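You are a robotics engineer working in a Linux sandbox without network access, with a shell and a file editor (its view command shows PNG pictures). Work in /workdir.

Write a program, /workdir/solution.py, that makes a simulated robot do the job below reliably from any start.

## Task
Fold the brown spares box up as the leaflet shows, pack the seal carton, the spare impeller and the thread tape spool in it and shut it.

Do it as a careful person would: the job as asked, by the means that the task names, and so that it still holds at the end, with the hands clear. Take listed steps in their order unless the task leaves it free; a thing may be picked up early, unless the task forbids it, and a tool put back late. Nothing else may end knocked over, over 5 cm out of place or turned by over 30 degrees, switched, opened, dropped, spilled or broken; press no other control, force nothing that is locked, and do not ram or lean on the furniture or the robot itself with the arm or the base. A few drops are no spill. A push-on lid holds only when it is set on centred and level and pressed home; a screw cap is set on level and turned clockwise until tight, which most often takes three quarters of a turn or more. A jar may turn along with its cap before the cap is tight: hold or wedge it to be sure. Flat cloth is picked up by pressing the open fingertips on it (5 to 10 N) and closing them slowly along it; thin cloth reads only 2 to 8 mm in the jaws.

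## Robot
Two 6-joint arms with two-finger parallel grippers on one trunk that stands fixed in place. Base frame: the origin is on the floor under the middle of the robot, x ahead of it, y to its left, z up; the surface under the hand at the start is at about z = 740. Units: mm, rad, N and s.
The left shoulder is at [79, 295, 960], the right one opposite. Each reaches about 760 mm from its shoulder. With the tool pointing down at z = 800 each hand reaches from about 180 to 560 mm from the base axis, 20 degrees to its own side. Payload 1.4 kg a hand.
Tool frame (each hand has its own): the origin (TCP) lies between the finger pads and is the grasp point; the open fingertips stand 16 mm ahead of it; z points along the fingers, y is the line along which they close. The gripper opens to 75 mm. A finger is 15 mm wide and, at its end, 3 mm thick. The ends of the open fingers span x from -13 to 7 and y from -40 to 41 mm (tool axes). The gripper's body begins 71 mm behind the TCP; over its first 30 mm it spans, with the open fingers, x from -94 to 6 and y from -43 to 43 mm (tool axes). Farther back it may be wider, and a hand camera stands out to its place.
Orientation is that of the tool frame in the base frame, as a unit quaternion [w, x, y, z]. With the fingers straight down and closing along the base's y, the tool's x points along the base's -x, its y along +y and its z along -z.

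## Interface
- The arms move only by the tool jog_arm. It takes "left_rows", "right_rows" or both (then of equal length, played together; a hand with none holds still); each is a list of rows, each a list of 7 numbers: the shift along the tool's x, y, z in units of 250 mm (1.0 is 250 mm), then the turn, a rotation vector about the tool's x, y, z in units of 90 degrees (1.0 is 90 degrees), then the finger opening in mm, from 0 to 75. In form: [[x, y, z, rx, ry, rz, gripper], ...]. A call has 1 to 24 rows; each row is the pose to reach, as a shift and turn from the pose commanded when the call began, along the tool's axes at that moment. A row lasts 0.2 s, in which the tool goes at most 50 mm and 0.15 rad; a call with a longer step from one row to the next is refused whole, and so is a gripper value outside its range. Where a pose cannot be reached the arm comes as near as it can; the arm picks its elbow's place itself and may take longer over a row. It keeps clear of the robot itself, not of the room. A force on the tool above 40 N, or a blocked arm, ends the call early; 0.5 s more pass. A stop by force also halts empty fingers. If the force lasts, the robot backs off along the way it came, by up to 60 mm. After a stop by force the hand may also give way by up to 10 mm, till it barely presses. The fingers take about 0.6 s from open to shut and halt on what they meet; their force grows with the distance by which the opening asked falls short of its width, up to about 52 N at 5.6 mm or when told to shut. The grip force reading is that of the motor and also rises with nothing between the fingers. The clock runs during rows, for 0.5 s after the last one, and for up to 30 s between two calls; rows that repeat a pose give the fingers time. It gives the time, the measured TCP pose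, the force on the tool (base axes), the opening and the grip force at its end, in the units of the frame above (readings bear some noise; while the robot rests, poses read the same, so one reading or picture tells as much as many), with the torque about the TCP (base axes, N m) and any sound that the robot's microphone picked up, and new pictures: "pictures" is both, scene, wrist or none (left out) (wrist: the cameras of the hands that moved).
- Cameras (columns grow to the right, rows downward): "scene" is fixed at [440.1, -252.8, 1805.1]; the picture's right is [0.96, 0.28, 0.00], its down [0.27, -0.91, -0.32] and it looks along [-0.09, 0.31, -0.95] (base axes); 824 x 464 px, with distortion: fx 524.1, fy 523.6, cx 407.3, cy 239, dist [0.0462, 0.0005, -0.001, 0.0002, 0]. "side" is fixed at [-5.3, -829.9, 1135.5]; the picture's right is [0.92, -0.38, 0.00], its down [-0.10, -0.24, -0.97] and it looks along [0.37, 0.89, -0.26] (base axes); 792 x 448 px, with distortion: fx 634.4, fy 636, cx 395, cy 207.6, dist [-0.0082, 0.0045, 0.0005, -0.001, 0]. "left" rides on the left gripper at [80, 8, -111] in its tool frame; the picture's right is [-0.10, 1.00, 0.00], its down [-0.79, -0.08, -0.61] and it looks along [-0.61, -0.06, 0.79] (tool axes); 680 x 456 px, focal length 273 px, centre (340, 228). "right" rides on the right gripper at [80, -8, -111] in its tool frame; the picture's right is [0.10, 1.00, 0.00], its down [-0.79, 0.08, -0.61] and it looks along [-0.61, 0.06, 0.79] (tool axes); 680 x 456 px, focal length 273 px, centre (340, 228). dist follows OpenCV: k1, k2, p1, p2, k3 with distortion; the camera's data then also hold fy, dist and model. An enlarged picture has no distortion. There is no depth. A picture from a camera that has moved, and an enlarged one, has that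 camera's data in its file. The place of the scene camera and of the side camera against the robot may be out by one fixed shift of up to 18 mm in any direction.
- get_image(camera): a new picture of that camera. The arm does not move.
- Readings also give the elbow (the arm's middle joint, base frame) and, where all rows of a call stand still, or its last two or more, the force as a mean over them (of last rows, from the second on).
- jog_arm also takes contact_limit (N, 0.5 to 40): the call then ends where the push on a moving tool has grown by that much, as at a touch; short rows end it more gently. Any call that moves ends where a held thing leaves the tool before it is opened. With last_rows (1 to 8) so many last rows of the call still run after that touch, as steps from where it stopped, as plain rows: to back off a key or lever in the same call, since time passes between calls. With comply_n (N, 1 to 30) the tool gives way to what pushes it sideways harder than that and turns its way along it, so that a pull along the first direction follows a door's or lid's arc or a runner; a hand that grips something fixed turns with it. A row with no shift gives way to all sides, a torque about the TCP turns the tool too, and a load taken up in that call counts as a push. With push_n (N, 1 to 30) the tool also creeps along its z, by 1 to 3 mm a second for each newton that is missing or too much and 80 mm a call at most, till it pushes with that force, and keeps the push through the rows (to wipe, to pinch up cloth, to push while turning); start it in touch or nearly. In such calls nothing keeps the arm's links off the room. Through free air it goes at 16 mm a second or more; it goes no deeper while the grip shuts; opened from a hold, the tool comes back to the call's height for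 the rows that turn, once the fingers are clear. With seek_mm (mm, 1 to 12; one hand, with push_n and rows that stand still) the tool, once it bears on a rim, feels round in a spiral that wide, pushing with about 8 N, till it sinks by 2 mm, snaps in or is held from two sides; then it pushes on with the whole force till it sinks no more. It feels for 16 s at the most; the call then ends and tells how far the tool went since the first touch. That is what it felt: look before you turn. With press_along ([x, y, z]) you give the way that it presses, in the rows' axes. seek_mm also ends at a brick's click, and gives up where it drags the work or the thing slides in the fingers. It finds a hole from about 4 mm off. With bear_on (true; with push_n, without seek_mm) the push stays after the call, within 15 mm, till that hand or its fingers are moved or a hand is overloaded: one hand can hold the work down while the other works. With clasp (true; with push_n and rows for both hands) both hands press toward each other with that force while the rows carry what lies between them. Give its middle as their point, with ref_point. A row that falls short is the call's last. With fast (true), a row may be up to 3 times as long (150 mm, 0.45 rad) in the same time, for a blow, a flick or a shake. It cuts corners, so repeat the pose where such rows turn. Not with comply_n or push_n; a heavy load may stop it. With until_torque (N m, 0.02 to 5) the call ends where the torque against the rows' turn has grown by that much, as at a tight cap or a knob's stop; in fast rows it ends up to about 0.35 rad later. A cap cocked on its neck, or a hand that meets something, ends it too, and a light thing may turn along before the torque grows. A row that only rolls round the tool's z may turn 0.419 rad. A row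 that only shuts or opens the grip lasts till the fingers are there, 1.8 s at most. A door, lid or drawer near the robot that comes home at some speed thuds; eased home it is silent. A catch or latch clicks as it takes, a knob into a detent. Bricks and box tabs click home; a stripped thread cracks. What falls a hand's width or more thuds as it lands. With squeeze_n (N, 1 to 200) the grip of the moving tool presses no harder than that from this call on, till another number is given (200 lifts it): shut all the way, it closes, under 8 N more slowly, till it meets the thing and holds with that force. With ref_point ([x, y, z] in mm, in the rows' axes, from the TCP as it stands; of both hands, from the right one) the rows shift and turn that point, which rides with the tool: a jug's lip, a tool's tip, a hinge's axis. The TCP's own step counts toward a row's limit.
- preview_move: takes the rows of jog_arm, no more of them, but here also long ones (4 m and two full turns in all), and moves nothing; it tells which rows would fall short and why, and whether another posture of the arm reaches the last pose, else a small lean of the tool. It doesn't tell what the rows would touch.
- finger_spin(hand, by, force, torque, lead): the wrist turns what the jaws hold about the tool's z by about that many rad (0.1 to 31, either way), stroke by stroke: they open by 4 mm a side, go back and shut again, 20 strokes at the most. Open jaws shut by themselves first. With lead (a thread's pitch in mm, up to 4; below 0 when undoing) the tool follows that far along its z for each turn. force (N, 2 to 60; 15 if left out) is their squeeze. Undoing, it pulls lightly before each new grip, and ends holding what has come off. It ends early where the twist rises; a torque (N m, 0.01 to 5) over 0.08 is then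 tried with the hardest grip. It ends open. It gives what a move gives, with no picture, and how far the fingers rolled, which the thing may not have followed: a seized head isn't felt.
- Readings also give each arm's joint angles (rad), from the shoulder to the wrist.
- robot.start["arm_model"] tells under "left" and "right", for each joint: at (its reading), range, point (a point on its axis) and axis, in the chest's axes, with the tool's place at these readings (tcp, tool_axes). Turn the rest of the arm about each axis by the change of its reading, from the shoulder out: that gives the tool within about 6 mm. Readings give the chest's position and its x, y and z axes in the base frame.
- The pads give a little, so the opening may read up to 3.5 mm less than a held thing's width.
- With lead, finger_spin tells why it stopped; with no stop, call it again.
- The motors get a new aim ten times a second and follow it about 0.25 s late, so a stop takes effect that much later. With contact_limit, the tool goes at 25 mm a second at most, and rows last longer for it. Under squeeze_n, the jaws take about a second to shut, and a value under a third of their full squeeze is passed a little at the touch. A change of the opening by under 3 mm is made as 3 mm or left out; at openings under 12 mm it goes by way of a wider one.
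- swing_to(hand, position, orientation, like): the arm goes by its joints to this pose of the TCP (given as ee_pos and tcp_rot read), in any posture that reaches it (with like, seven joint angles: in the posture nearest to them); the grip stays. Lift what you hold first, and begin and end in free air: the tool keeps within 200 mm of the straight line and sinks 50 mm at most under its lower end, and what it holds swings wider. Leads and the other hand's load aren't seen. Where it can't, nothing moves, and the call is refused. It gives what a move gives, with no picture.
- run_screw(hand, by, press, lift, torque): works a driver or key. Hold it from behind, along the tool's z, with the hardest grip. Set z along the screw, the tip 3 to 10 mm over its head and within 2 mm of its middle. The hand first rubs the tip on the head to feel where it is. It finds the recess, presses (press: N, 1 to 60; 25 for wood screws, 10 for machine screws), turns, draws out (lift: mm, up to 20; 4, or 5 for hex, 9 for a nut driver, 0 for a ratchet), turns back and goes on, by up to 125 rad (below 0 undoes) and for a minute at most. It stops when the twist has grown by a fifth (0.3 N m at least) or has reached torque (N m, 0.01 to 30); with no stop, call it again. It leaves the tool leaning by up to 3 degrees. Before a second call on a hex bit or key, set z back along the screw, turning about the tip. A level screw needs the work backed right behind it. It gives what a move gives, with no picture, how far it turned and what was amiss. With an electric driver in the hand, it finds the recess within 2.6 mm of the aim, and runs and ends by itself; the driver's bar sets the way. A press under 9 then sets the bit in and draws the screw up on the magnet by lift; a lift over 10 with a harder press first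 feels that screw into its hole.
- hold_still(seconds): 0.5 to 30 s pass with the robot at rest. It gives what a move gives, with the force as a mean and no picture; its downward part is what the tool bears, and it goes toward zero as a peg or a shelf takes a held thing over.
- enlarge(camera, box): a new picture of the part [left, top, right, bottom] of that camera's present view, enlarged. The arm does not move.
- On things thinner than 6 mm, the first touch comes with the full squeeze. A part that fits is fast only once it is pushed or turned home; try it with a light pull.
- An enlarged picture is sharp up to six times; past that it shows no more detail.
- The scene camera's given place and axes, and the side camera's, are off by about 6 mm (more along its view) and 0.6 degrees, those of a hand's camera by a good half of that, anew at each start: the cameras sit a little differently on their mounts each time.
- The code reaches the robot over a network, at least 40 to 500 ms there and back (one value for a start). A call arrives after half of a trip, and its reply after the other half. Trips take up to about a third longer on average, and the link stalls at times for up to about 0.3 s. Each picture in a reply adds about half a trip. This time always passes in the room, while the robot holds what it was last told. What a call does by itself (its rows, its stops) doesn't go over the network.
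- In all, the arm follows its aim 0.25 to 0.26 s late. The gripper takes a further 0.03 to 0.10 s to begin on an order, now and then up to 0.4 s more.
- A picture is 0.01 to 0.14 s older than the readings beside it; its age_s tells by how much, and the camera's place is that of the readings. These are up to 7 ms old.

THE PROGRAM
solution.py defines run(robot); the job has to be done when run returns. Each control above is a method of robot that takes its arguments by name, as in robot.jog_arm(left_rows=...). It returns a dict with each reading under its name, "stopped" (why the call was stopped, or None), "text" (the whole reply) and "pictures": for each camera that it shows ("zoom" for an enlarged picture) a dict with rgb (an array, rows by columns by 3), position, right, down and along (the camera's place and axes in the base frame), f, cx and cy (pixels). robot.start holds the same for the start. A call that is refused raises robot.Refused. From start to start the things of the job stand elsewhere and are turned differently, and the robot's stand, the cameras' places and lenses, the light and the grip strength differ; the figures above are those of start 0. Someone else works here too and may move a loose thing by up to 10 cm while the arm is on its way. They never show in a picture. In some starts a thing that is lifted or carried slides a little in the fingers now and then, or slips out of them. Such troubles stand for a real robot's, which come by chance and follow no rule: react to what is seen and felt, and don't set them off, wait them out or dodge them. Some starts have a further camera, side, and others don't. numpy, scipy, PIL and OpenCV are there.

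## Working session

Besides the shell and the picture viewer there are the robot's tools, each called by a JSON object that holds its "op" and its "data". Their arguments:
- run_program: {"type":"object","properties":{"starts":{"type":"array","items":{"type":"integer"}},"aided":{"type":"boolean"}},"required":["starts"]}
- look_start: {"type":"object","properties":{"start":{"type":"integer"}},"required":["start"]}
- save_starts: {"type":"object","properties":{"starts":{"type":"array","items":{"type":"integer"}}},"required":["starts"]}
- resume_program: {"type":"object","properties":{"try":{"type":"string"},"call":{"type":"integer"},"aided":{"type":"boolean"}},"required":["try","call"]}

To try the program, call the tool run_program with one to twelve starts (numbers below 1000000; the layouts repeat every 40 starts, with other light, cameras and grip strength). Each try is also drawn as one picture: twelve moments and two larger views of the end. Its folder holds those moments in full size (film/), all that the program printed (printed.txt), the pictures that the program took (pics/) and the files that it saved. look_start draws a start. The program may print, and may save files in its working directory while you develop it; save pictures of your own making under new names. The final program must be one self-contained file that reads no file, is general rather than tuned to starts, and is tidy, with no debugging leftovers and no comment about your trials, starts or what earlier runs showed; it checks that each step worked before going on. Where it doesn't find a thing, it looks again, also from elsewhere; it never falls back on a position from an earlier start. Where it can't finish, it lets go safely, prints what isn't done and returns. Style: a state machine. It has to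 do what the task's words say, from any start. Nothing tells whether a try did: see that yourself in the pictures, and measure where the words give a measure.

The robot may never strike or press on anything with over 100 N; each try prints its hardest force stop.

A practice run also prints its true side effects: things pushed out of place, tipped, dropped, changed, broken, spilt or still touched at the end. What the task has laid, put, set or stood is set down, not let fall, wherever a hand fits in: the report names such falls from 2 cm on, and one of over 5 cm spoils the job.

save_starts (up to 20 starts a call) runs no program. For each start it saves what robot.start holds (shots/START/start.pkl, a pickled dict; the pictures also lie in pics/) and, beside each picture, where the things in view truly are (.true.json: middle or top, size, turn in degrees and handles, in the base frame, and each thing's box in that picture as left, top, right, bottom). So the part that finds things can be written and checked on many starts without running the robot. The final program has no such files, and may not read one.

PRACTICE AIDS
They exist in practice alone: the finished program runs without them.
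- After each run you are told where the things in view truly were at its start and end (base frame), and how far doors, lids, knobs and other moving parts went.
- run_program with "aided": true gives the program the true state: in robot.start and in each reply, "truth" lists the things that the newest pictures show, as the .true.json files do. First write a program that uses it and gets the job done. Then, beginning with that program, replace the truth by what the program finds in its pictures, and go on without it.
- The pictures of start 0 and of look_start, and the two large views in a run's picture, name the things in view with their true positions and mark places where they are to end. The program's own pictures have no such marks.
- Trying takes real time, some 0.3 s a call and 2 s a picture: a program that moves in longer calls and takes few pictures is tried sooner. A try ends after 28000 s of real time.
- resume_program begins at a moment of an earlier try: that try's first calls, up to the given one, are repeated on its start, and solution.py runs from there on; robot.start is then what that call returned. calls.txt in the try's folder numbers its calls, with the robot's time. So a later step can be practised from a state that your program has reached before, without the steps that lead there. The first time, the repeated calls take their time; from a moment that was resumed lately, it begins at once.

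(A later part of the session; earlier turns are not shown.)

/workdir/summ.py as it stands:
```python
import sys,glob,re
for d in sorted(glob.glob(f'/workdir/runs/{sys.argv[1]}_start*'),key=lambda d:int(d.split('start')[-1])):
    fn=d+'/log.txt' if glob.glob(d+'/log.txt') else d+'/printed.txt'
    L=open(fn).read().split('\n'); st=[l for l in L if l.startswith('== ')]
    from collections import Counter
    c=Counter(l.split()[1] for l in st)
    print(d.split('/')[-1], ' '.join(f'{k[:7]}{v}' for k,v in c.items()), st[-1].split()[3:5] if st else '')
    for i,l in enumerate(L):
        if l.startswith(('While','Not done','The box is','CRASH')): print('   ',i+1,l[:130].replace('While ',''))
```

```bash
cd /workdir && ls && wc -l core.py sv.py job.py
```

```text
__pycache__
a.log
b.log
bel.py
boxm.py
build.py
cal1.py
cal2.py
cal3.py
cand_100.py
cand_103.py
core.py
core_12.py
core_13.py
core_14.py
core_15.py
core_16.py
core_17.py
core_18.py
core_19.py
core_20.py
core_v1.py
core_v2.py
crop.py
d1.txt
d2.txt
d3.txt
dev.py
dry.py
dry20.txt
dry_out.txt
e1.py
e19.py
e2.py
e20.py
e21.py
e22.py
e23.py
e24.py
e25.py
e26.py
e27.py
e28.py
e3.py
e4.py
ed.py
ends.py
exp_ears.py
exp_pinch.py
fallback_095.py
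final.py
final_old.py
fold.py
fr.py
geo.py
gp.py
jd.py
job.py
job_12.py
job_13.py
job_14.py
job_15.py
job_16.py
job_17.py
job_18.py
job_19.py
job_20.py
job_21.py
job_v1.py
job_v2.py
job_v3.py
kin.py
last.py
leaf.py
lib0.py
lib1.py
lib2.py
lint.py
m.png
m1.png
mont.py
p1.py
p2.py
p3.py
p4.py
p5.py
p6.py
p7.py
p8.py
p9.py
pc.py
pics
pst.py
pst2.py
reach.py
rect.py
relook.py
runs
scan.py
scan2.py
scan3.py
shots
solution.py
start0
state
stub.py
summ.py
sv.py
sv_15.py
sv_16.py
sv_17.py
sv_18.py
sv_19.py
sv_20.py
sv_v2.py
sv_v3.py
t1.py
t10.py
t11.py
t12.py
t13.py
t14.py
t15.py
t16.py
t17.py
t18.py
t19.py
t2.py
t20.py
t208.py
t21.py
t22.py
t23.py
t23b.py
t3.py
t4.py
t5.py
t6.py
t7.py
t8.py
t9.py
t_b.py
t_b2.py
t_cal.py
t_cart.py
t_clr.py
t_ekf.py
t_fold.py
t_fold2.py
t_fold3.py
t_fold4.py
t_fold5.py
t_fold6.py
t_hold.py
t_look.py
t_low.py
t_meet.py
t_meet2.py
t_meet3.py
t_meet4.py
t_parts.py
t_pick.py
t_r.py
t_s.py
t_slip.py
tips.py
top.py
top2.py
vis.py
wrap.py
   901 core.py
   318 sv.py
  1531 job.py
  2750 total
```

```bash
cd /workdir && python summ.py 111 2>&1 | cut -c1-220 | head -150
```

```text
111_start240 SURVEY1 SIDES4 BACK_EA3 FRONT_E4 FRONT_W2 BACK_WA2 WINGS4 PACK4 SHUT2 ['729', 't=1393']
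    166 The box is folded, packed and shut.
111_start241 SURVEY1 SIDES4 BACK_EA3 FRONT_E4 FRONT_W2 BACK_WA2 WINGS4 PACK4 SHUT2 ['785', 't=1626']
    173 The box is folded, packed and shut.
111_start242 SURVEY1 SIDES4 BACK_EA3 FRONT_E4 FRONT_W2 BACK_WA2 WINGS4 PACK4 SHUT2 ['757', 't=1709']
    174 The box is folded, packed and shut.
111_start245 SURVEY1 SIDES4 BACK_EA3 FRONT_E4 FRONT_W2 BACK_WA2 WINGS5 RECOVER1 PACK4 SHUT2 ['829', 't=1787']
    104 folding the wings and the flap: a move was stopped: out of reach.
    186 The box is folded, packed and shut.
111_start247 SURVEY1 SIDES5 RECOVER2 BACK_EA3 FRONT_E4 FRONT_W2 BACK_WA2 WINGS4 PACK4 SHUT4 ['962', 't=2165']
    39 standing the sides up: the box does not look as expected.
    205 shutting the lid: the box leaves the hand no room.
    213 The box is folded, packed and shut.
111_start248 SURVEY1 SIDES10 RECOVER8 ['169', 't=439']
    11 standing the sides up: the side is not between the fingers.
    16 standing the sides up: the box has been moved.
    22 standing the sides up: the box does not look as expected.
    27 standing the sides up: the box does not look as expected.
    32 standing the sides up: the box does not look as expected.
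    37 standing the sides up: the box does not look as expected.
    42 standing the sides up: the box does not look as expected.
    47 standing the sides up: the box does not look as expected.
    57 Not done: standing the sides up; turning the back ears in; turning the front ears in; rolling the front wall over the ears; raisin
111_start249 SURVEY1 SIDES4 BACK_EA3 FRONT_E4 FRONT_W2 BACK_WA2 WINGS4 PACK5 SHUT2 ['782', 't=1814']
    174 The box is folded, packed and shut.
111_start251 SURVEY1 SIDES4 BACK_EA3 FRONT_E4 FRONT_W2 BACK_WA2 WINGS4 PACK4 SHUT2 ['808', 't=1771']
    178 The box is folded, packed and shut.
111_start252 SURVEY1 SIDES5 RECOVER4 BACK_EA3 FRONT_E4 FRONT_W3 BACK_WA2 WINGS6 PACK4 SHUT2 ['905', 't=2014']
    8 standing the sides up: the left hand cannot reach [322. 225. 784.].
    68 rolling the front wall over the ears: a move was stopped: stopped in row 4 (right hand): the arm was blocked (hand on someth
    118 folding the wings and the flap: a move was stopped: out of reach.
    132 folding the wings and the flap: a move was stopped: out of reach.
    208 The box is folded, packed and shut.
111_start253 SURVEY1 SIDES4 BACK_EA3 FRONT_E4 FRONT_W2 BACK_WA2 WINGS5 RECOVER1 PACK4 SHUT2 ['783', 't=1772']
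    104 folding the wings and the flap: panel LW is not between the fingers.
    173 The box is folded, packed and shut.
111_start257 SURVEY1 SIDES4 BACK_EA3 FRONT_E4 FRONT_W2 BACK_WA2 WINGS4 PACK6 SHUT2 ['884', 't=1758']
    190 The box is folded, packed and shut.
111_start258 SURVEY1 SIDES5 RECOVER1 BACK_EA3 FRONT_E4 FRONT_W2 BACK_WA2 WINGS4 PACK4 SHUT2 ['853', 't=1637']
    5 standing the sides up: the box does not look as expected.
    188 The box is folded, packed and shut.
```

```bash
cd /workdir; wc -c core.py sv.py job.py; sed -n 180,225p runs/111_start247/log.txt | cut -c1-260
```

```text
 46908 core.py
 17011 sv.py
 77648 job.py
141567 total
  settle [1.8 1.7 6.1] -> [-0.4 -1.3 -0.8] 6 calls; trim [-0.  -9.8 10.1 -4.5  4.   0. ]
  lower 28 [-0.   1.4 -0.8]
  lower 5 [-0.   1.3  2.5]
 put thread tape spool [ 44. -12.   0.] true [379.0, 135.0, 752.0] yaw -154.0 tilt 0 inbox [ 30.1 -22.5  12. ] {} [416, 111] 162.0 [ 41.4 -12.8   3.2] F[-0.5 -2.5  3.4] g52.7/16.4
 packed thread tape spool [ 44. -12.   0.] true [378.0, 135.0, 752.0] yaw -154.0 tilt 0 inbox [ 31.1 -22.2  12. ] {} [416, 114] 161.0
== PACK call 862 t=1942 box (400,104,162)
== SHUT call 867 t=1961 box (400,104,162)
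slide left ('R', -1, 0) [400.  20.] 201.63
 seen {} {} [413, 28] -158.0
plan right ('shut', 1, 25, 25) ('wall', 0, 1, -15)
 lid [ 88.   0. -35.  75.] [-0.3 -3.   1.7] {'B': 86.0, 'LB': 89.3, 'I': 100.7, 'lid': 4.5} [413, 27] -158.0 [ 24.7  40.9 173.6] F[-1.4  0.5  0.6] g74.7/0.7 hold 6.6
 lid [ 90.  12. -40.  75.] [ 0.4 -0.3 -0.3] {'B': 90.4, 'lid': 10.5} [413, 27] -158.0 [ 25.4  21.5 172.5] F[1.4 2.  1.2] g74.7/0.2 hold 6.5
 lid [ 90.  12. -40.  56.] [-0.  -1.2  0.8] {} [413, 27] -158.0 [ 25.   27.8 167.5] F[ 0.1 -0.3  0.5] g56.1/0.1 hold 7.4
 lid [ 90.  12. -31.  46.] [ 0.1 -4.6  1.2] {'lid': 13.5, 'flap': 87.2} [413, 27] -158.0 [ 25.1  25.8 162. ] F[1.7 0.4 0.2] g46.5/0.5 hold 7.0
 lid [ 90.  12. -21.  34.] [  0.4 -10.3   2.4] {'lid': 16.4, 'flap': 110.1} [413, 27] -158.0 [ 25.4  23.6 157.7] F[ 2.7 -0.1  2.2] g32.2/2.9 hold 7.8
 lid [ 90.   13.  -19.   30.9] [  0.4 -10.    2.1] {'lid': 17.5, 'flap': 115.4} [413, 27] -158.0 [ 25.4  23.5 156. ] F[1.8 0.7 2.6] g29.8/2.0 hold 5.8
 lid [90.  44.  12.  30.9] [-0.7 -8.  -2.4] {'RB': 90.0, 'I': 99.6, 'lid': 48.9, 'LW': 87.7} [413, 26] -159.0 [ 24.3 -19.9 120.7] F[1.  0.7 1.9] g29.8/2.3
 lid [89.  74.  40.  30.9] [ 1.4 -1.  -0.5] {'B': 88.1, 'lid': 76.4, 'flap': 114.3} [414, 22] -159.0 [ 26.4 -34.4  76.4] F[1.9 1.9 2.2] g29.8/2.2
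 lid [90. 74. 25. 44.] [ 1.   4.9 -0.2] {'B': 86.4, 'lid': 78.0, 'flap': 94.9} [414, 21] -159.0 [ 26.  -37.5  76.2] F[-1.8 -1.   2. ] g44.6/1.4
 lid [90. 76.  5. 58.] [0.9 7.2 2.5] {} [414, 21] -159.0 [ 25.9 -44.2  82.8] F[-2.8  0.6  2.6] g58.6/0.9
 lid [90. 93.  0. 60.] [ 0.4 11.3 24.3] {} [414, 21] -159.0 [ 25.4 -44.1  80.1] F[ 4.6  0.2 16.7] g58.6/1.2
 pressed {} [415, 21] -159.0 [ 24.5 -45.5  81.3] F[ 4.   0.5 21. ] g58.6/0.5
  (look099 right 0.71)
 seen {'B': '85+-1.9', 'lid': '70+-4.1', 'flap': '82+-1.8'} {} [415, 24] -160.0
== SHUT call 932 t=2084 box (394,18,200)
While shutting the lid: the box leaves the hand no room.
== RECOVER call 932 t=2084 box (394,18,200)
== SHUT call 945 t=2122 box (399,16,200)
plan left ('shut', 1, 0, 0) None
 lid [90. 93.  0. 60.] [ 0.8  1.6 27.9] {} [415, 24] -160.0 [  0.8 -53.7  81.1] F[ 1.7 -5.7 12.6] g58.3/0.0
 pressed {'L': 89.3} [415, 24] -160.0 [  0.1 -52.6  81.9] F[ 0.1 -3.2 21. ] g58.3/0.0
 seen {'B': '88+-1.4', 'lid': '94+-3.0', 'flap': '86+-3.0'} {} [415, 23] -160.0
== SHUT call 962 t=2165 box (399,15,200)
The box is folded, packed and shut.
```

```bash
cd /workdir && grep -n "^class \|^def \|    def " job.py | cut -c1-140
```

```text
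17:def sin(angle):
21:def cos(angle):
25:def heading(angle):
29:def ray(angle):
33:def between(a, b, step):
38:def filled_in(path, count):
43:def springs_back_to(angle):
48:def gap_between(moving, fixed, shifts):
54:class Way:
67:    def keys(self):
71:class Across(Way):
76:    def __init__(self, name, side, lean, along=0):
88:    def pose(self, x, w, tilt, y=0):
93:    def polar(self, radius, angle):
97:    def scoop_keys(self):
101:class Pinch(Across):
106:    def keys(self):
111:class Swing(Across):
116:    def __init__(self, name, side, lean, top):
121:    def viewing(self):
124:    def keys(self):
129:class Stand(Swing):
132:    def keys(self):
136:class Grasp(Way):
141:    def __init__(self, name, angles, flip, lean):
150:    def pose(self, back=0, **angles):
154:    def keys(self):
158:class Handle(Grasp):
161:    def __init__(self, name, angles, flip, lean, rise):
167:def handles(names, angles):
172:class EarTurn(Grasp):
177:    def __init__(self, name, angles, flip, lean):
183:    def at(self, angle, back=0):
186:    def start(self):
189:    def first(self, back=0):
192:    def keys(self):
197:class Fold(Grasp):
202:    def __init__(self, name, angles, flip, lean):
213:    def start(self):
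216:    def at(self, angle, back=0):
220:    def keys(self):
225:class WallGrasp(Way):
230:    def __init__(self, u, flip, lean):
234:    def pose(self, back=0):
237:    def keys(self):
241:class Tip(WallGrasp):
250:    def __init__(self, u, flip, lean, start):
254:    def at(self, angle, back=0):
258:    def pose(self, back=0):
261:    def keys(self):
265:def wall_grasps(kind=WallGrasp, *more):
269:class Shut(Way):
280:    def __init__(self, angles, side, lean, u):
290:    def at(self, wall, lid, tilt, gap, back=0):
297:    def push(self, wall, lid, tilt, gap):
301:    def keys(self):
306:class PressShut(Shut):
309:    def keys(self):
313:class Hold(Way):
318:    def __init__(self, v, direction, lean):
324:    def pose(self, up=0):
327:    def keys(self):
331:def holds(*spots):
335:class Roll(Across):
345:    def __init__(self, side, lean):
352:    def by_inner_wall(self, wall, bend, radius):
357:    def deep(self, wall, top, back=0):
361:    def behind(self, wall, off=0, back=0):
368:    def astride(self, height, tilt, gap):
372:    def keys(self):
379:class Take:
382:    def __init__(self, direction, lean):
387:    def pose(self, place, up=0):
391:class Put(Way):
398:    def __init__(self, part, direction, lean, reserved, others):
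416:    def fingers(self, gap, height):
421:    def pose(self, up=0, spot=None):
424:    def keys(self):
428:def place_frames(places):
436:class Planner:
443:    def __init__(self, rig, scout):
449:    def note_failure(self):
452:    def failures(self, hand, way):
456:    def voxels(self, points):
460:    def map_room(self):
467:    def room(self, points, places):
472:    def on_bench(self, places, points):
477:    def free(self, places):
483:    def distance_from(self, tree, places):
489:    def clear_of_box(self, ways):
509:    def pair(self, ways, holding):
515:    def joints(self, hand, way, places):
521:    def reaches(self, hand, ways, places, wanted):
532:    def ranked(self, hand, ways, place, other_arm, wanted):
542:    def at(self, place, ways, holding, wanted):
559:    def change(self, start, goal):
564:    def standing_sides(self):
567:    def routes(self):
590:    def station(self, ways, holding, wanted, farthest=np.inf):
612:    def surest(self, ways, holding):
620:    def path(self, goal):
626:    def carrier(self, route):
655:class Carrier:
660:    def __init__(self, rig, scout):
665:    def note(self, *args, **options):
668:    def trees(self, hand, part, with_box=True):
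675:    def worth(self, hand, poses, gap, trees):
683:    def takes(self, hand, part, place, leans, trees, crosswise=False):
690:    def room_needed(self, part, lean):
700:    def confirm(self, hand, part):
710:    def straddle(self, hand, part, take):
726:    def pick(self, hand, part, take):
744:    def still_holds(self, hand, part):
748:    def release(self, hand, gap, up):
754:    def set_down(self, hand, part, take, place):
769:    def move_aside(self, part):
787:    def carry(self, hand, part, take, place):
798:    def pull(self, part):
803:        def tips(R):
824:    def clear_away(self):
831:class Folder:
834:    def __init__(self, rig, scout):
840:    def note(self, *args, **options):
843:    def leg(self, pose, **options):
847:    def local(self, point):
851:    def miss(self, hand, pose):
855:    def insist(self, hand, pose, direction):
866:    def approach(self, hand, pose, grip):
874:    def check(self, hand, guesses=({},)):
878:    def has_card(self, hand):
881:    def prepare(self, ways, holding=()):
914:    def slide(self, goal, hand, way):
941:    def ease_out(self, name):
945:    def hold(self, hand, way, press=12):
951:    def let_go(self, hand, way):
955:    def measure(self, hand, spread=8, otherwise=(), **expected):
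962:    def pinch(self, hand, way):
968:        def tilting_moment():
972:        def rolled(tilt):
1010:    def scoop(self, hand, way):
1017:        def outer_tip(x, w, **options):
1029:    def swing(self, hand, way):
1047:    def lift_edge(self, hand, way):
1054:    def stand(self, names):
1066:    def lift_inner_wall(self):
1070:    def turn_an_ear(self, names):
1080:    def turn_ear(self, hand, way):
1096:    def raise_wall(self, hand, way):
1111:    def break_top(self, hand, way):
1126:        def legs(*path):
1144:    def tuck(self, hand, way):
1160:    def clamp(self, hand, way):
1179:    def roll(self):
1195:    def grasp_wall(self, hand, way, press=5):
1202:    def has_wall(self, hand):
1206:    def release_wall(self, hand, way):
1209:    def raise_back_wall(self):
1214:        def tip_to(angle):
1231:    def fold_one(self, names):
1261:    def push_lid(self, hand, way, path):
1270:    def push_lid_upright(self):
1286:    def lower(self, hand, way):
1298:    def make_handy(self, part):
1314:    def pack(self, part):
1350:    def shut(self):
1369:    def press_lid(self, hand, way):
1379:    def shut_fully(self):
1387:class State(Enum):
1401:class Job:
1406:    def __init__(self, robot):
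1414:    def troubles(self):
1418:    def run(self):
1433:    def short_of(self, **angles):
1436:    def survey(self):
1440:    def sides(self):
1447:    def back_ears(self):
1454:    def front_ears(self):
1464:    def front_wall(self):
1471:    def back_wall(self):
1479:    def wings(self):
1486:    def pack(self):
1495:    def shut(self):
1509:    def let_go(self):
1516:    def recover(self):
1522:    def give_up(self):
1530:def run(robot):
```

```bash
cd /workdir && sed -n 1,435p job.py
```

```text
from collections import Counter
from enum import Enum
from itertools import compress, islice, product
from scipy.ndimage import distance_transform_edt
from scipy.sparse import csr_matrix
from scipy.sparse.csgraph import dijkstra
from core import *
from sv import *

# ---------------------------------------------------------------- ways of laying a hand on the box
# A pose is the place of the fingertips and the tool's axes, in the box frame.

FLAT_WIDTH = {'L': 54.7, 'R': 54.7, 'F': 55, 'I': 52.6}
LID = 'LW', 'RW', 'flap', 'lid'


def sin(angle):
    return np.sin(rad(angle))


def cos(angle):
    return np.cos(rad(angle))


def heading(angle):
    return np.array([cos(angle), sin(angle), 0])


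def ray(angle):
    return np.array([cos(angle), sin(angle)])


def between(a, b, step):
    """Values from after a up to b, no more than step apart."""
    return np.linspace(a, b, int(abs(b - a) / step) + 2)[1:]


def filled_in(path, count):
    """So many rows from each row of a table to the next."""
    return [row for a, b in zip(path, path[1:]) for row in np.linspace(a, b, count + 1)[1:]]


def springs_back_to(angle):
    """Where a crease comes to rest after it was held at this angle."""
    return 0.635 * angle - 6


def gap_between(moving, fixed, shifts):
    """How far a convex shape in the plane stays from another one at each of its shifts; less than 0 where they overlap."""
    normals = ray(np.arange(0, 360, 15))
    return (shifts @ normals + (moving @ normals).min(0) - (fixed @ normals).max(0)).max(1)


class Way:
    """One way to do a step: its cost, its telling poses with their finger openings, and the panels it touches."""

    cost, hands, touches = 0, HANDS, ()
    grade = 0       # a way of a higher grade is less sure, and is taken only if no place near by allows a lower one
    rests = both_halves([(62, -50), (62, 50)])      # points that need the bench under them
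    held = None     # how many of the poses are taken while the other hand holds the box
    still = None    # how many of the poses are taken before the box goes along with the hand
    outcomes = ()   # crease angles that it may leave behind when it goes wrong
    raised = [(0, 0, 1e4)]      # points of the panels that it moves toward the holding arm
    sweeps = np.zeros((0, 3))   # points that the panels pass on their way up
    reserved = {}               # for a hand, a tree of the room on the bench that the box has to leave it

    def keys(self):
        raise NotImplementedError


class Across(Way):
    """The jaws across the crease of a panel that lies flat: x runs outward from the crease, w up."""

    SCOOP = -25     # the tilt with which the outer finger gets under a lifted edge

    def __init__(self, name, side, lean, along=0):
        _, point, out, _ = PANELS[name]
        self.name, self.width, self.out = name, FLAT_WIDTH[name], np.array([*out, 0.])
        self.axis = np.cross(self.out, Z)
        self.origin = np.array([*point, 6 * abs(sin(lean))]) + along * self.axis
        self.R = upright(side * self.axis, lean)
        self.outer = np.sign(self.R[:, 1] @ self.out)
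        self.cost, self.touches, self.grade = 0.3 * abs(lean), (name,), int(abs(lean) > 20) + int(abs(lean) > 30)
        self.rests = Way.rests + [(self.origin + x * self.out + s * self.axis)[:2] for x in (0, self.width + 8) for s in (-40, 40)]
        self.outcomes = [{name: angle} for angle in (0, 20, 42, 65, 88)]
        self.label = (name, side, lean, along)

    def pose(self, x, w, tilt, y=0):
        """The point that lies y outward of the middle between the tips is at (x, w); the hand tilts inward."""
        R = turn(self.axis, rad(tilt)) @ self.R
        return self.origin + x * self.out + w * Z - y * self.outer * R[:, 1], R

    def polar(self, radius, angle):
        """The shut fingers lie along the panel."""
        return self.pose(radius * cos(angle), CARD / 2 + radius * sin(angle), angle - 90)

    def scoop_keys(self):
        return [(self.pose(self.width + 14, 40, self.SCOOP, 16), 32), (self.pose(self.width - 8, 6, self.SCOOP, 16), 32)]


class Pinch(Across):
    """The inner finger holds the crease down while the outer one takes the edge up."""

    TILT = 44

    def keys(self):
        return [(self.pose(20, 30, -4), 75), (self.pose(20, 0, -4), 75), (self.pose(0, 3, Pinch.TILT, -26), 52),
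                (self.pose(5, 45, 5, -37), 75)]


class Swing(Across):
    """The fingers take the lifted edge by its faces and turn it past upright."""

    FULL, PART = 149, 104

    def __init__(self, name, side, lean, top):
        super().__init__(name, side, lean)
        self.top, self.cost = top, self.cost + 22 * (top == self.PART)
        self.label += (top,)

    def viewing(self):
        return self.pose(-25, 85, 15)

    def keys(self):
        return [*self.scoop_keys(), *[(self.polar(self.width - 14, angle), 3) for angle in between(90, self.top, 35)],
                (self.polar(self.width + 15, 80), 40), (self.viewing(), 75)]


class Stand(Swing):
    """A pinch and then a swing."""

    def keys(self):
        return Pinch.keys(self) + super().keys()


class Grasp(Way):
    """The fingers take a standing side, ear or wing by its faces from above."""

    GAP = 36

    def __init__(self, name, angles, flip, lean):
        self.name, self.angles, self.touches, self.cost = name, angles, (name, name[0]), 0.3 * abs(lean)
        up = np.array([1. if name[0] == 'R' else -1., 0, 0])
        u, v = {'': (123, 0), 'B': (123, 103), 'F': (123, -103), 'W': (108, 196)}[name[1:]]
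        self.point = np.array([up[0] * u, v, CARD / 2])
        self.R = turn(Z, rad(lean)) @ np.array([flip * Y, np.cross(-up, flip * Y), -up]).T
        self.outcomes = [{name: angle} for angle in (-10, 20, 55, 87)]
        self.label = (name, flip, lean)

    def pose(self, back=0, **angles):
        R, t = panel_poses({**self.angles, **angles})[self.name]
        return R @ (self.point - back * self.R[:, 2]) + t, R @ self.R

    def keys(self):
        return [(self.pose(40), self.GAP), (self.pose(), self.GAP)]


class Handle(Grasp):
    """A side by which the box is slid. The shutting jaws may bring it up a little, but never leave it leaning inward."""

    def __init__(self, name, angles, flip, lean, rise):
        super().__init__(name, {**angles, name: min(angles[name] + rise, 87)}, flip, lean)
        self.rise = max(self.angles[name] - angles[name], 0)
        self.GAP, self.cost = 36 + 1.2 * self.rise, self.cost + self.rise


def handles(names, angles):
    return [Handle(name, angles, flip, lean, rise) for name in names for flip in (1, -1) for lean in (-30, -15, 0, 15, 30, 45, -45)
            for rise in ((0, 11, 22) if angles[name] < 72 else (0,))]


class EarTurn(Grasp):
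    """The jaws come down already turned a little; shutting them brings the ear there."""

    SIDE, FIRST, TOP = 87, 22, 148

    def __init__(self, name, angles, flip, lean):
        super().__init__(name, angles, flip, lean)
        outward = np.sign(self.point[1]) * Y
        if self.R[:, 0] @ outward > 0:      # the fingers' slanted edges face the side and may not come down on it
            self.point, self.hands = self.point + 6 * outward, HANDS * bool(self.R[:, 2] @ outward < .01)

    def at(self, angle, back=0):
        return self.pose(back, **{self.name[0]: self.SIDE, self.name: angle})

    def start(self):
        return min(self.angles[self.name] + self.FIRST, max(self.angles[self.name], 45))

    def first(self, back=0):
        return self.pose(back, **{self.name: self.start()})

    def keys(self):
        turning = [(self.at(angle), 3) for angle in (60, 90, 120, self.TOP)]
        return [(self.first(40), 62), (self.first(), 62), *turning, (self.at(80, 40), 24)]


class Fold(Grasp):
    """The fingers take a wing or the flap of the raised lid by its faces and turn it about its crease."""

    POINTS = {'LW': (-113, 204), 'RW': (113, 204), 'flap': (0, 272)}

    def __init__(self, name, angles, flip, lean):
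        out, is_flap = np.array([*PANELS[name][2], 0.]), name == 'flap'
        along = flip * np.cross(Z, out)
        self.name, self.angles, self.cost = name, angles, 0.15 * abs(lean)
        self.point = np.array([*self.POINTS[name], CARD / 2])
        self.R = turn(Z, rad(flip * lean)) @ np.array([along, np.cross(-out, along), -out]).T
        self.ahead, self.top, self.dip = (8, 124, 18) if is_flap else (35, 149, 0)
        self.touches = LID[:4 if is_flap else 3 if angles['flap'] < 15 else 2]
        self.outcomes = [{name: angle} for angle in (0, 20, 42, 65, 88)]
        self.label = (name, flip, lean)

    def start(self):
        return min(self.angles[self.name] + self.ahead, max(self.angles[self.name], 60))

    def at(self, angle, back=0):
        """The lid dips while the flap goes over, or the hand would have to lie level."""
        return self.pose(back, **{self.name: angle, 'B': self.angles['B'] - np.interp(angle, [75, self.top], [0, self.dip])})

    def keys(self):
        turning = [(self.at(angle), 3) for angle in between(self.start(), self.top, 35)]
        return [(self.at(self.start(), 60), 75), (self.at(self.start()), 75), *turning, (self.at(springs_back_to(self.top), 60), 75)]


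class WallGrasp(Way):
    """The fingers take the finished front wall by its faces."""

    GAP, touches = 36, ('F', 'T', 'I', 'LF', 'RF')

    def __init__(self, u, flip, lean):
        self.tip, self.R, self.cost = np.array([u, -63, 38.]), upright(flip * X, lean), 0.2 * abs(lean)
        self.label = ('wall', u, flip, lean)

    def pose(self, back=0):
        return self.tip - back * self.R[:, 2], self.R

    def keys(self):
        return [(self.pose(45), self.GAP), (self.pose(), self.GAP)]


class Tip(WallGrasp):
    """The box is tipped over onto its back wall, which lies on the bench and so comes to stand against the ears."""

    TOP, REST, still = 89, 40, 2
    rests = Way.rests + both_halves([(62, 125)])
    outcomes = [dict(base=base, B=wall) for base, wall in ((0, 0), (0, 20), (0, REST), (35, 35), (55, 55), (75, 75))]
    sweeps = np.vstack([[(u, 66.5 - 141 * cos(a), 141 * sin(a)) for u in (-90, 0, 90) for a in range(23, 114, 15)],
                        *[outline_of(panel_points({'B': a}, LID), 60) for a in (17, 34, 50)]])

    def __init__(self, u, flip, lean, start):
        super().__init__(u, flip, lean)
        self.tip, self.start = self.tip - 8 * Z, start

    def at(self, angle, back=0):
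        R, t = panel_poses({'base': angle})['base']
        return R @ (self.tip - back * self.R[:, 2]) + t, R @ self.R

    def pose(self, back=0):
        return self.at(self.start, back)

    def keys(self):
        return super().keys() + [(self.at(angle), 10) for angle in np.linspace(0, self.TOP, 4)] + [(self.at(0, 60), 75)]


def wall_grasps(kind=WallGrasp, *more):
    return [kind(flip * u, flip, lean, *more) for flip in (1, -1) for u in (0, 45) for lean in (-15, 0, 18, 33, 44)]


class Shut(Way):
    """The jaws straddle the lid's far crease. The rear finger pushes the lid over, the front one bends the flap inward."""

    # the angles of the back wall and of the lid, the hand's tilt toward the front, the opening
    RAISE = np.array([(88, 0, -35, 75), (90, 12, -40, 75)])
    CLOSE = np.array([(90, 12, -40, 75), (90, 12, -40, 56), (90, 12, -31, 46), (90, 12, -21, 34), (90, 13, -19, 32), (90, 44, 12, 32),
                      (89, 74, 40, 32), (90, 74, 25, 44), (90, 76, 5, 58), (90, 93, 0, 60)], float)
    REACH, touches, held = 31, ('lid', 'flap', 'LW', 'RW', 'F', 'T', 'I', 'LF', 'RF'), 4
    SHUT = dict(B=88, lid=94, flap=86)
    outcomes = [dict(B=wall, lid=lid, flap=72) for wall, lid in ((22, 0), (50, 0), (55, 20), (60, 45), (84, 62), (87, 80))] + [SHUT]

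    def __init__(self, angles, side, lean, u):
        self.start, self.u, self.cost = (angles['B'], angles['lid'], -35, 75), u, 0.3 * abs(lean) + 0.1 * abs(u)
        self.R, self.lower = upright(side * X, lean), 6 * abs(sin(lean))
        self.rear = np.sign(self.R[1, 1])
        self.raised = panel_points({**angles, 'B': 90, 'lid': 12}, self.touches[:4])
        slack = np.clip(.85 * angles['lid'] - 3, 0, 42) * np.array([-1, 1, 0, 0])       # a lid that is bent already keeps the wall back
        self.RAISE, self.CLOSE = self.RAISE + slack, self.CLOSE + slack * (np.arange(len(self.CLOSE)) < 5)[:, None]
        self.CLOSE[5, 1:3] += np.clip(angles['lid'] - 26, 0, 22)
        self.label = ('shut', side, lean, u)

    def at(self, wall, lid, tilt, gap, back=0):
        R, t = panel_poses({'B': wall, 'lid': lid})['lid']
        tool, slope = turn(X, rad(tilt)) @ self.R, turn(X, rad(max(wall + lid, 90 + tilt)))
        crease, up = R @ [self.u, 244.5, CARD / 2] + t, turn(X, rad(tilt))[:, 2]
        rear_tip = crease - slope @ [0, self.REACH, CARD / 2] + (self.lower + back) * up
        return rear_tip - self.rear * gap / 2 * tool[:, 1], tool

    def push(self, wall, lid, tilt, gap):
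        """The force that turns the lid, and that which keeps the jaws from riding up over the crease."""
        return 1.2 * turn(X, rad(wall + lid))[:, 2] - np.interp(gap, [34, 46], [2.5, 0]) * turn(X, rad(tilt))[:, 2]

    def keys(self):
        return [(self.at(*self.start, 70), 75), *[(self.at(*k), k[3]) for k in (self.start, *self.CLOSE[[0, 4, 5, 6, 9]])],
                (self.at(*self.CLOSE[-1], 60), 75)]


class PressShut(Shut):
    """The flap is in; the lid only has to go down."""

    def keys(self):
        return [(self.at(*self.CLOSE[-2], 50), 75), (self.at(*self.CLOSE[-1]), 60)]


class Hold(Way):
    """Both fingertips press the blank on the bench, somewhere along its middle line."""

    GAP = 70

    def __init__(self, v, direction, lean):
        self.tip = np.array([0, v, CARD + 6 * abs(sin(lean))])
        self.R, self.cost = upright(heading(direction), lean), 0.15 * abs(lean)
        self.rests = Way.rests + [(self.tip + y * self.R[:, 1])[:2] for y in (-45, 45)]
        self.label = ('hold', v, direction, lean)

    def pose(self, up=0):
        return self.tip + up * Z, self.R

    def keys(self):
        return [(self.pose(30), self.GAP), (self.pose(), self.GAP)]


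def holds(*spots):
    return [Hold(v, direction, lean) for v in spots for direction in range(0, 360, 30) for lean in (-15, 0, 20, 36)]


class Roll(Across):
    """The front wall: it is raised by its inner wall, its top crease is broken, and its inner wall is rolled over."""

    # the wall's angle, that of both top creases together, the push inward and downward
    RISE = np.array([(0, 65, 0, 0), (15, 58, 5, 1), (35, 45, 5, 2.5), (60, 30, 4, 3), (86, 15, 2.5, 4)])
    # the outer fingertip's height, the hand's tilt, the opening, the push inward and downward
    TUCK = np.array([(48, -40, 75, 3.5, 0), (48, -40, 50, 3, .5), (47, -20, 48, 2, 2), (43, 0, 46, 1, 3), (29, 0, 40, 0, 3.5), (9, 0, 36, 0, 3)])
    RAISED, FLAT, LOW, TOP, AGAIN = 48, 10, 22, 100, (85, 37)      # angles of the wall and of its top while the top crease is broken
    LOCKED = dict(F=89.6, T=81, I=98.4)

    def __init__(self, side, lean):
        super().__init__('F', side, lean)
        self.inner = Across('I', side, lean)
        self.touches = 'F', 'T', 'I', 'LF', 'RF'
        self.outcomes = [dict(zip('FTI', angles)) for angles in (
            (0, 0, 20), (25, 2, 22), (50, 2, 22), (22, 52, 20), (18, 75, 32), (50, 55, 25), (55, 60, 55))] + [self.LOCKED]

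    def by_inner_wall(self, wall, bend, radius):
        """The jaws hold the inner wall, their tips so far from its crease."""
        tips = 55 * ray(wall) + 6.9 * ray(wall + min(bend / 2, 10)) + radius * ray(wall + bend) + [0, 1.5]
        return self.pose(*tips, wall + bend - 90)

    def deep(self, wall, top, back=0):
        """The jaws hold the inner wall and the wall's top as one; their tips lie just short of the top crease."""
        return self.pose(*(55 * ray(wall) + (back + 1) * ray(wall + top) + [0, 1.5]), wall + top - 90)

    def behind(self, wall, off=0, back=0):
        """The jaws are wide open, the outer finger lies behind the wall's top."""
        tilt = np.interp(wall, [40, 80], [-25, self.TUCK[0, 1]])
        top = 55.5 * ray(wall) + 1.5 * ray(wall - 90) + [off, 1.5]
        tip = top - np.interp(wall, [25, 60], [6, 9]) * ray(max(wall, 90 + tilt)) + back * ray(90 + tilt)
        return self.pose(*tip, tilt, 37.5)

    def astride(self, height, tilt, gap):
        """The outer finger keeps the wall upright, the inner one bears on the inner wall."""
        return self.pose(2.5 + tilt / 40, height, tilt, gap / 2)

    def keys(self):
        return [*self.inner.scoop_keys(), (self.by_inner_wall(*self.RISE[-1, :2], 38), 3),
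                (self.deep(self.RAISED, self.FLAT, 80), 75), (self.deep(self.LOW, self.TOP), 3), (self.deep(*self.AGAIN), 3),
                (self.behind(30, 10, 60), 75), (self.behind(30), 75),
                *[(self.astride(*k[:3]), k[2]) for k in self.TUCK[[0, 3]]], *[(self.astride(w, 0, 40), 40) for w in (7, 80)]]


class Take:
    """The jaws round a part; the direction of the hand's camera is in the part's frame."""

    def __init__(self, direction, lean):
        self.direction, self.lean = direction, lean
        self.tip = 6 * abs(sin(lean)) * Z - 8 * sin(lean) * heading(direction)      # their low corners by the part's middle
        self.R = upright(heading(direction), lean)

    def pose(self, place, up=0):
        return turn(Z, place[2]) @ self.tip + [*place[:2], BENCH + up], turn(Z, place[2]) @ self.R


class Put(Way):
    """A part is lowered where it and the fingers have the most room, and is then edged over the floor toward its slot."""

    WALLS = np.array([(-85, -58), (85, 63)])
    SHIFTS = np.mgrid[-10:11:2, -24:25:2].reshape(2, -1).T
    ABOVE, touches = 73, ('L', 'R', 'F', 'T', 'I', 'LF', 'RF', 'LB', 'RB')

    def __init__(self, part, direction, lean, reserved, others):
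        self.take, self.gap = Take(direction, lean), part.width + 8
        self.hands, self.reserved = list(reserved), reserved
        shut, spots = self.fingers(part.width, 61), part.slot + self.SHIFTS
        final = np.clip(part.slot, self.WALLS[0] - shut.min((0, 1)), self.WALLS[1] - shut.max((0, 1)))
        moving = np.vstack([*self.fingers(self.gap - 4, 61), part.body[:, :2]])
        to_walls = np.minimum(spots + moving.min(0) - self.WALLS[0], self.WALLS[1] - spots - moving.max(0)).min(1)
        to_parts = np.min([to_walls] + [gap_between(shape, fixed, spots) for fixed in others
                                        for shape in (*self.fingers(self.gap, 24), part.body[:, :2])], 0)
        costs = 3 * (8 - to_walls).clip(0) + 2 * (6 - to_parts).clip(0) + 99 * (to_walls < 5)
        costs += .1 * np.abs(spots - final).sum(1)
        best = np.argmin(costs)
        self.spot, self.final = np.array([*spots[best], 0]), np.array([*final, 0])
        self.cost = costs[best] + np.abs(final - part.slot) @ [1.2, .7] + .1 * abs(lean)
        self.grade = min(int(self.cost / 20), 2)
        self.fits = to_walls[best] >= 5 and abs(final[0] - part.slot[0]) < 2 and abs(final[1] - part.slot[1]) < 14
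        self.label = (part.name, direction, lean, self.spot[:2], self.final[:2], round(to_walls[best], 1), round(to_parts[best], 1))

    def fingers(self, gap, height):
        """Each finger up to a height, as seen from above."""
        finger = (hand_points(gap)[:4 * len(FINGER)] - TIP * Z).reshape(2, -1, 3) @ self.take.R.T + self.take.tip + CARD * Z
        return finger[:, finger[0, :, 2] < height, :2]

    def pose(self, up=0, spot=None):
        return self.take.pose(self.spot if spot is None else spot, CARD + up - BENCH)

    def keys(self):
        return [(self.pose(up, spot), self.gap) for spot in (self.spot, self.final) for up in (self.ABOVE, 0)]


def place_frames(places):
    """Rotations and shifts of box frames from rows of x, y and yaw."""
    c, s, zero = np.cos(places[:, 2]), np.sin(places[:, 2]), np.zeros(len(places))
    return np.stack([c, -s, zero, s, c, zero, zero, zero, zero + 1], -1).reshape(-1, 3, 3), np.c_[places[:, :2], zero + BENCH]


# ---------------------------------------------------------------- where to do a step
```

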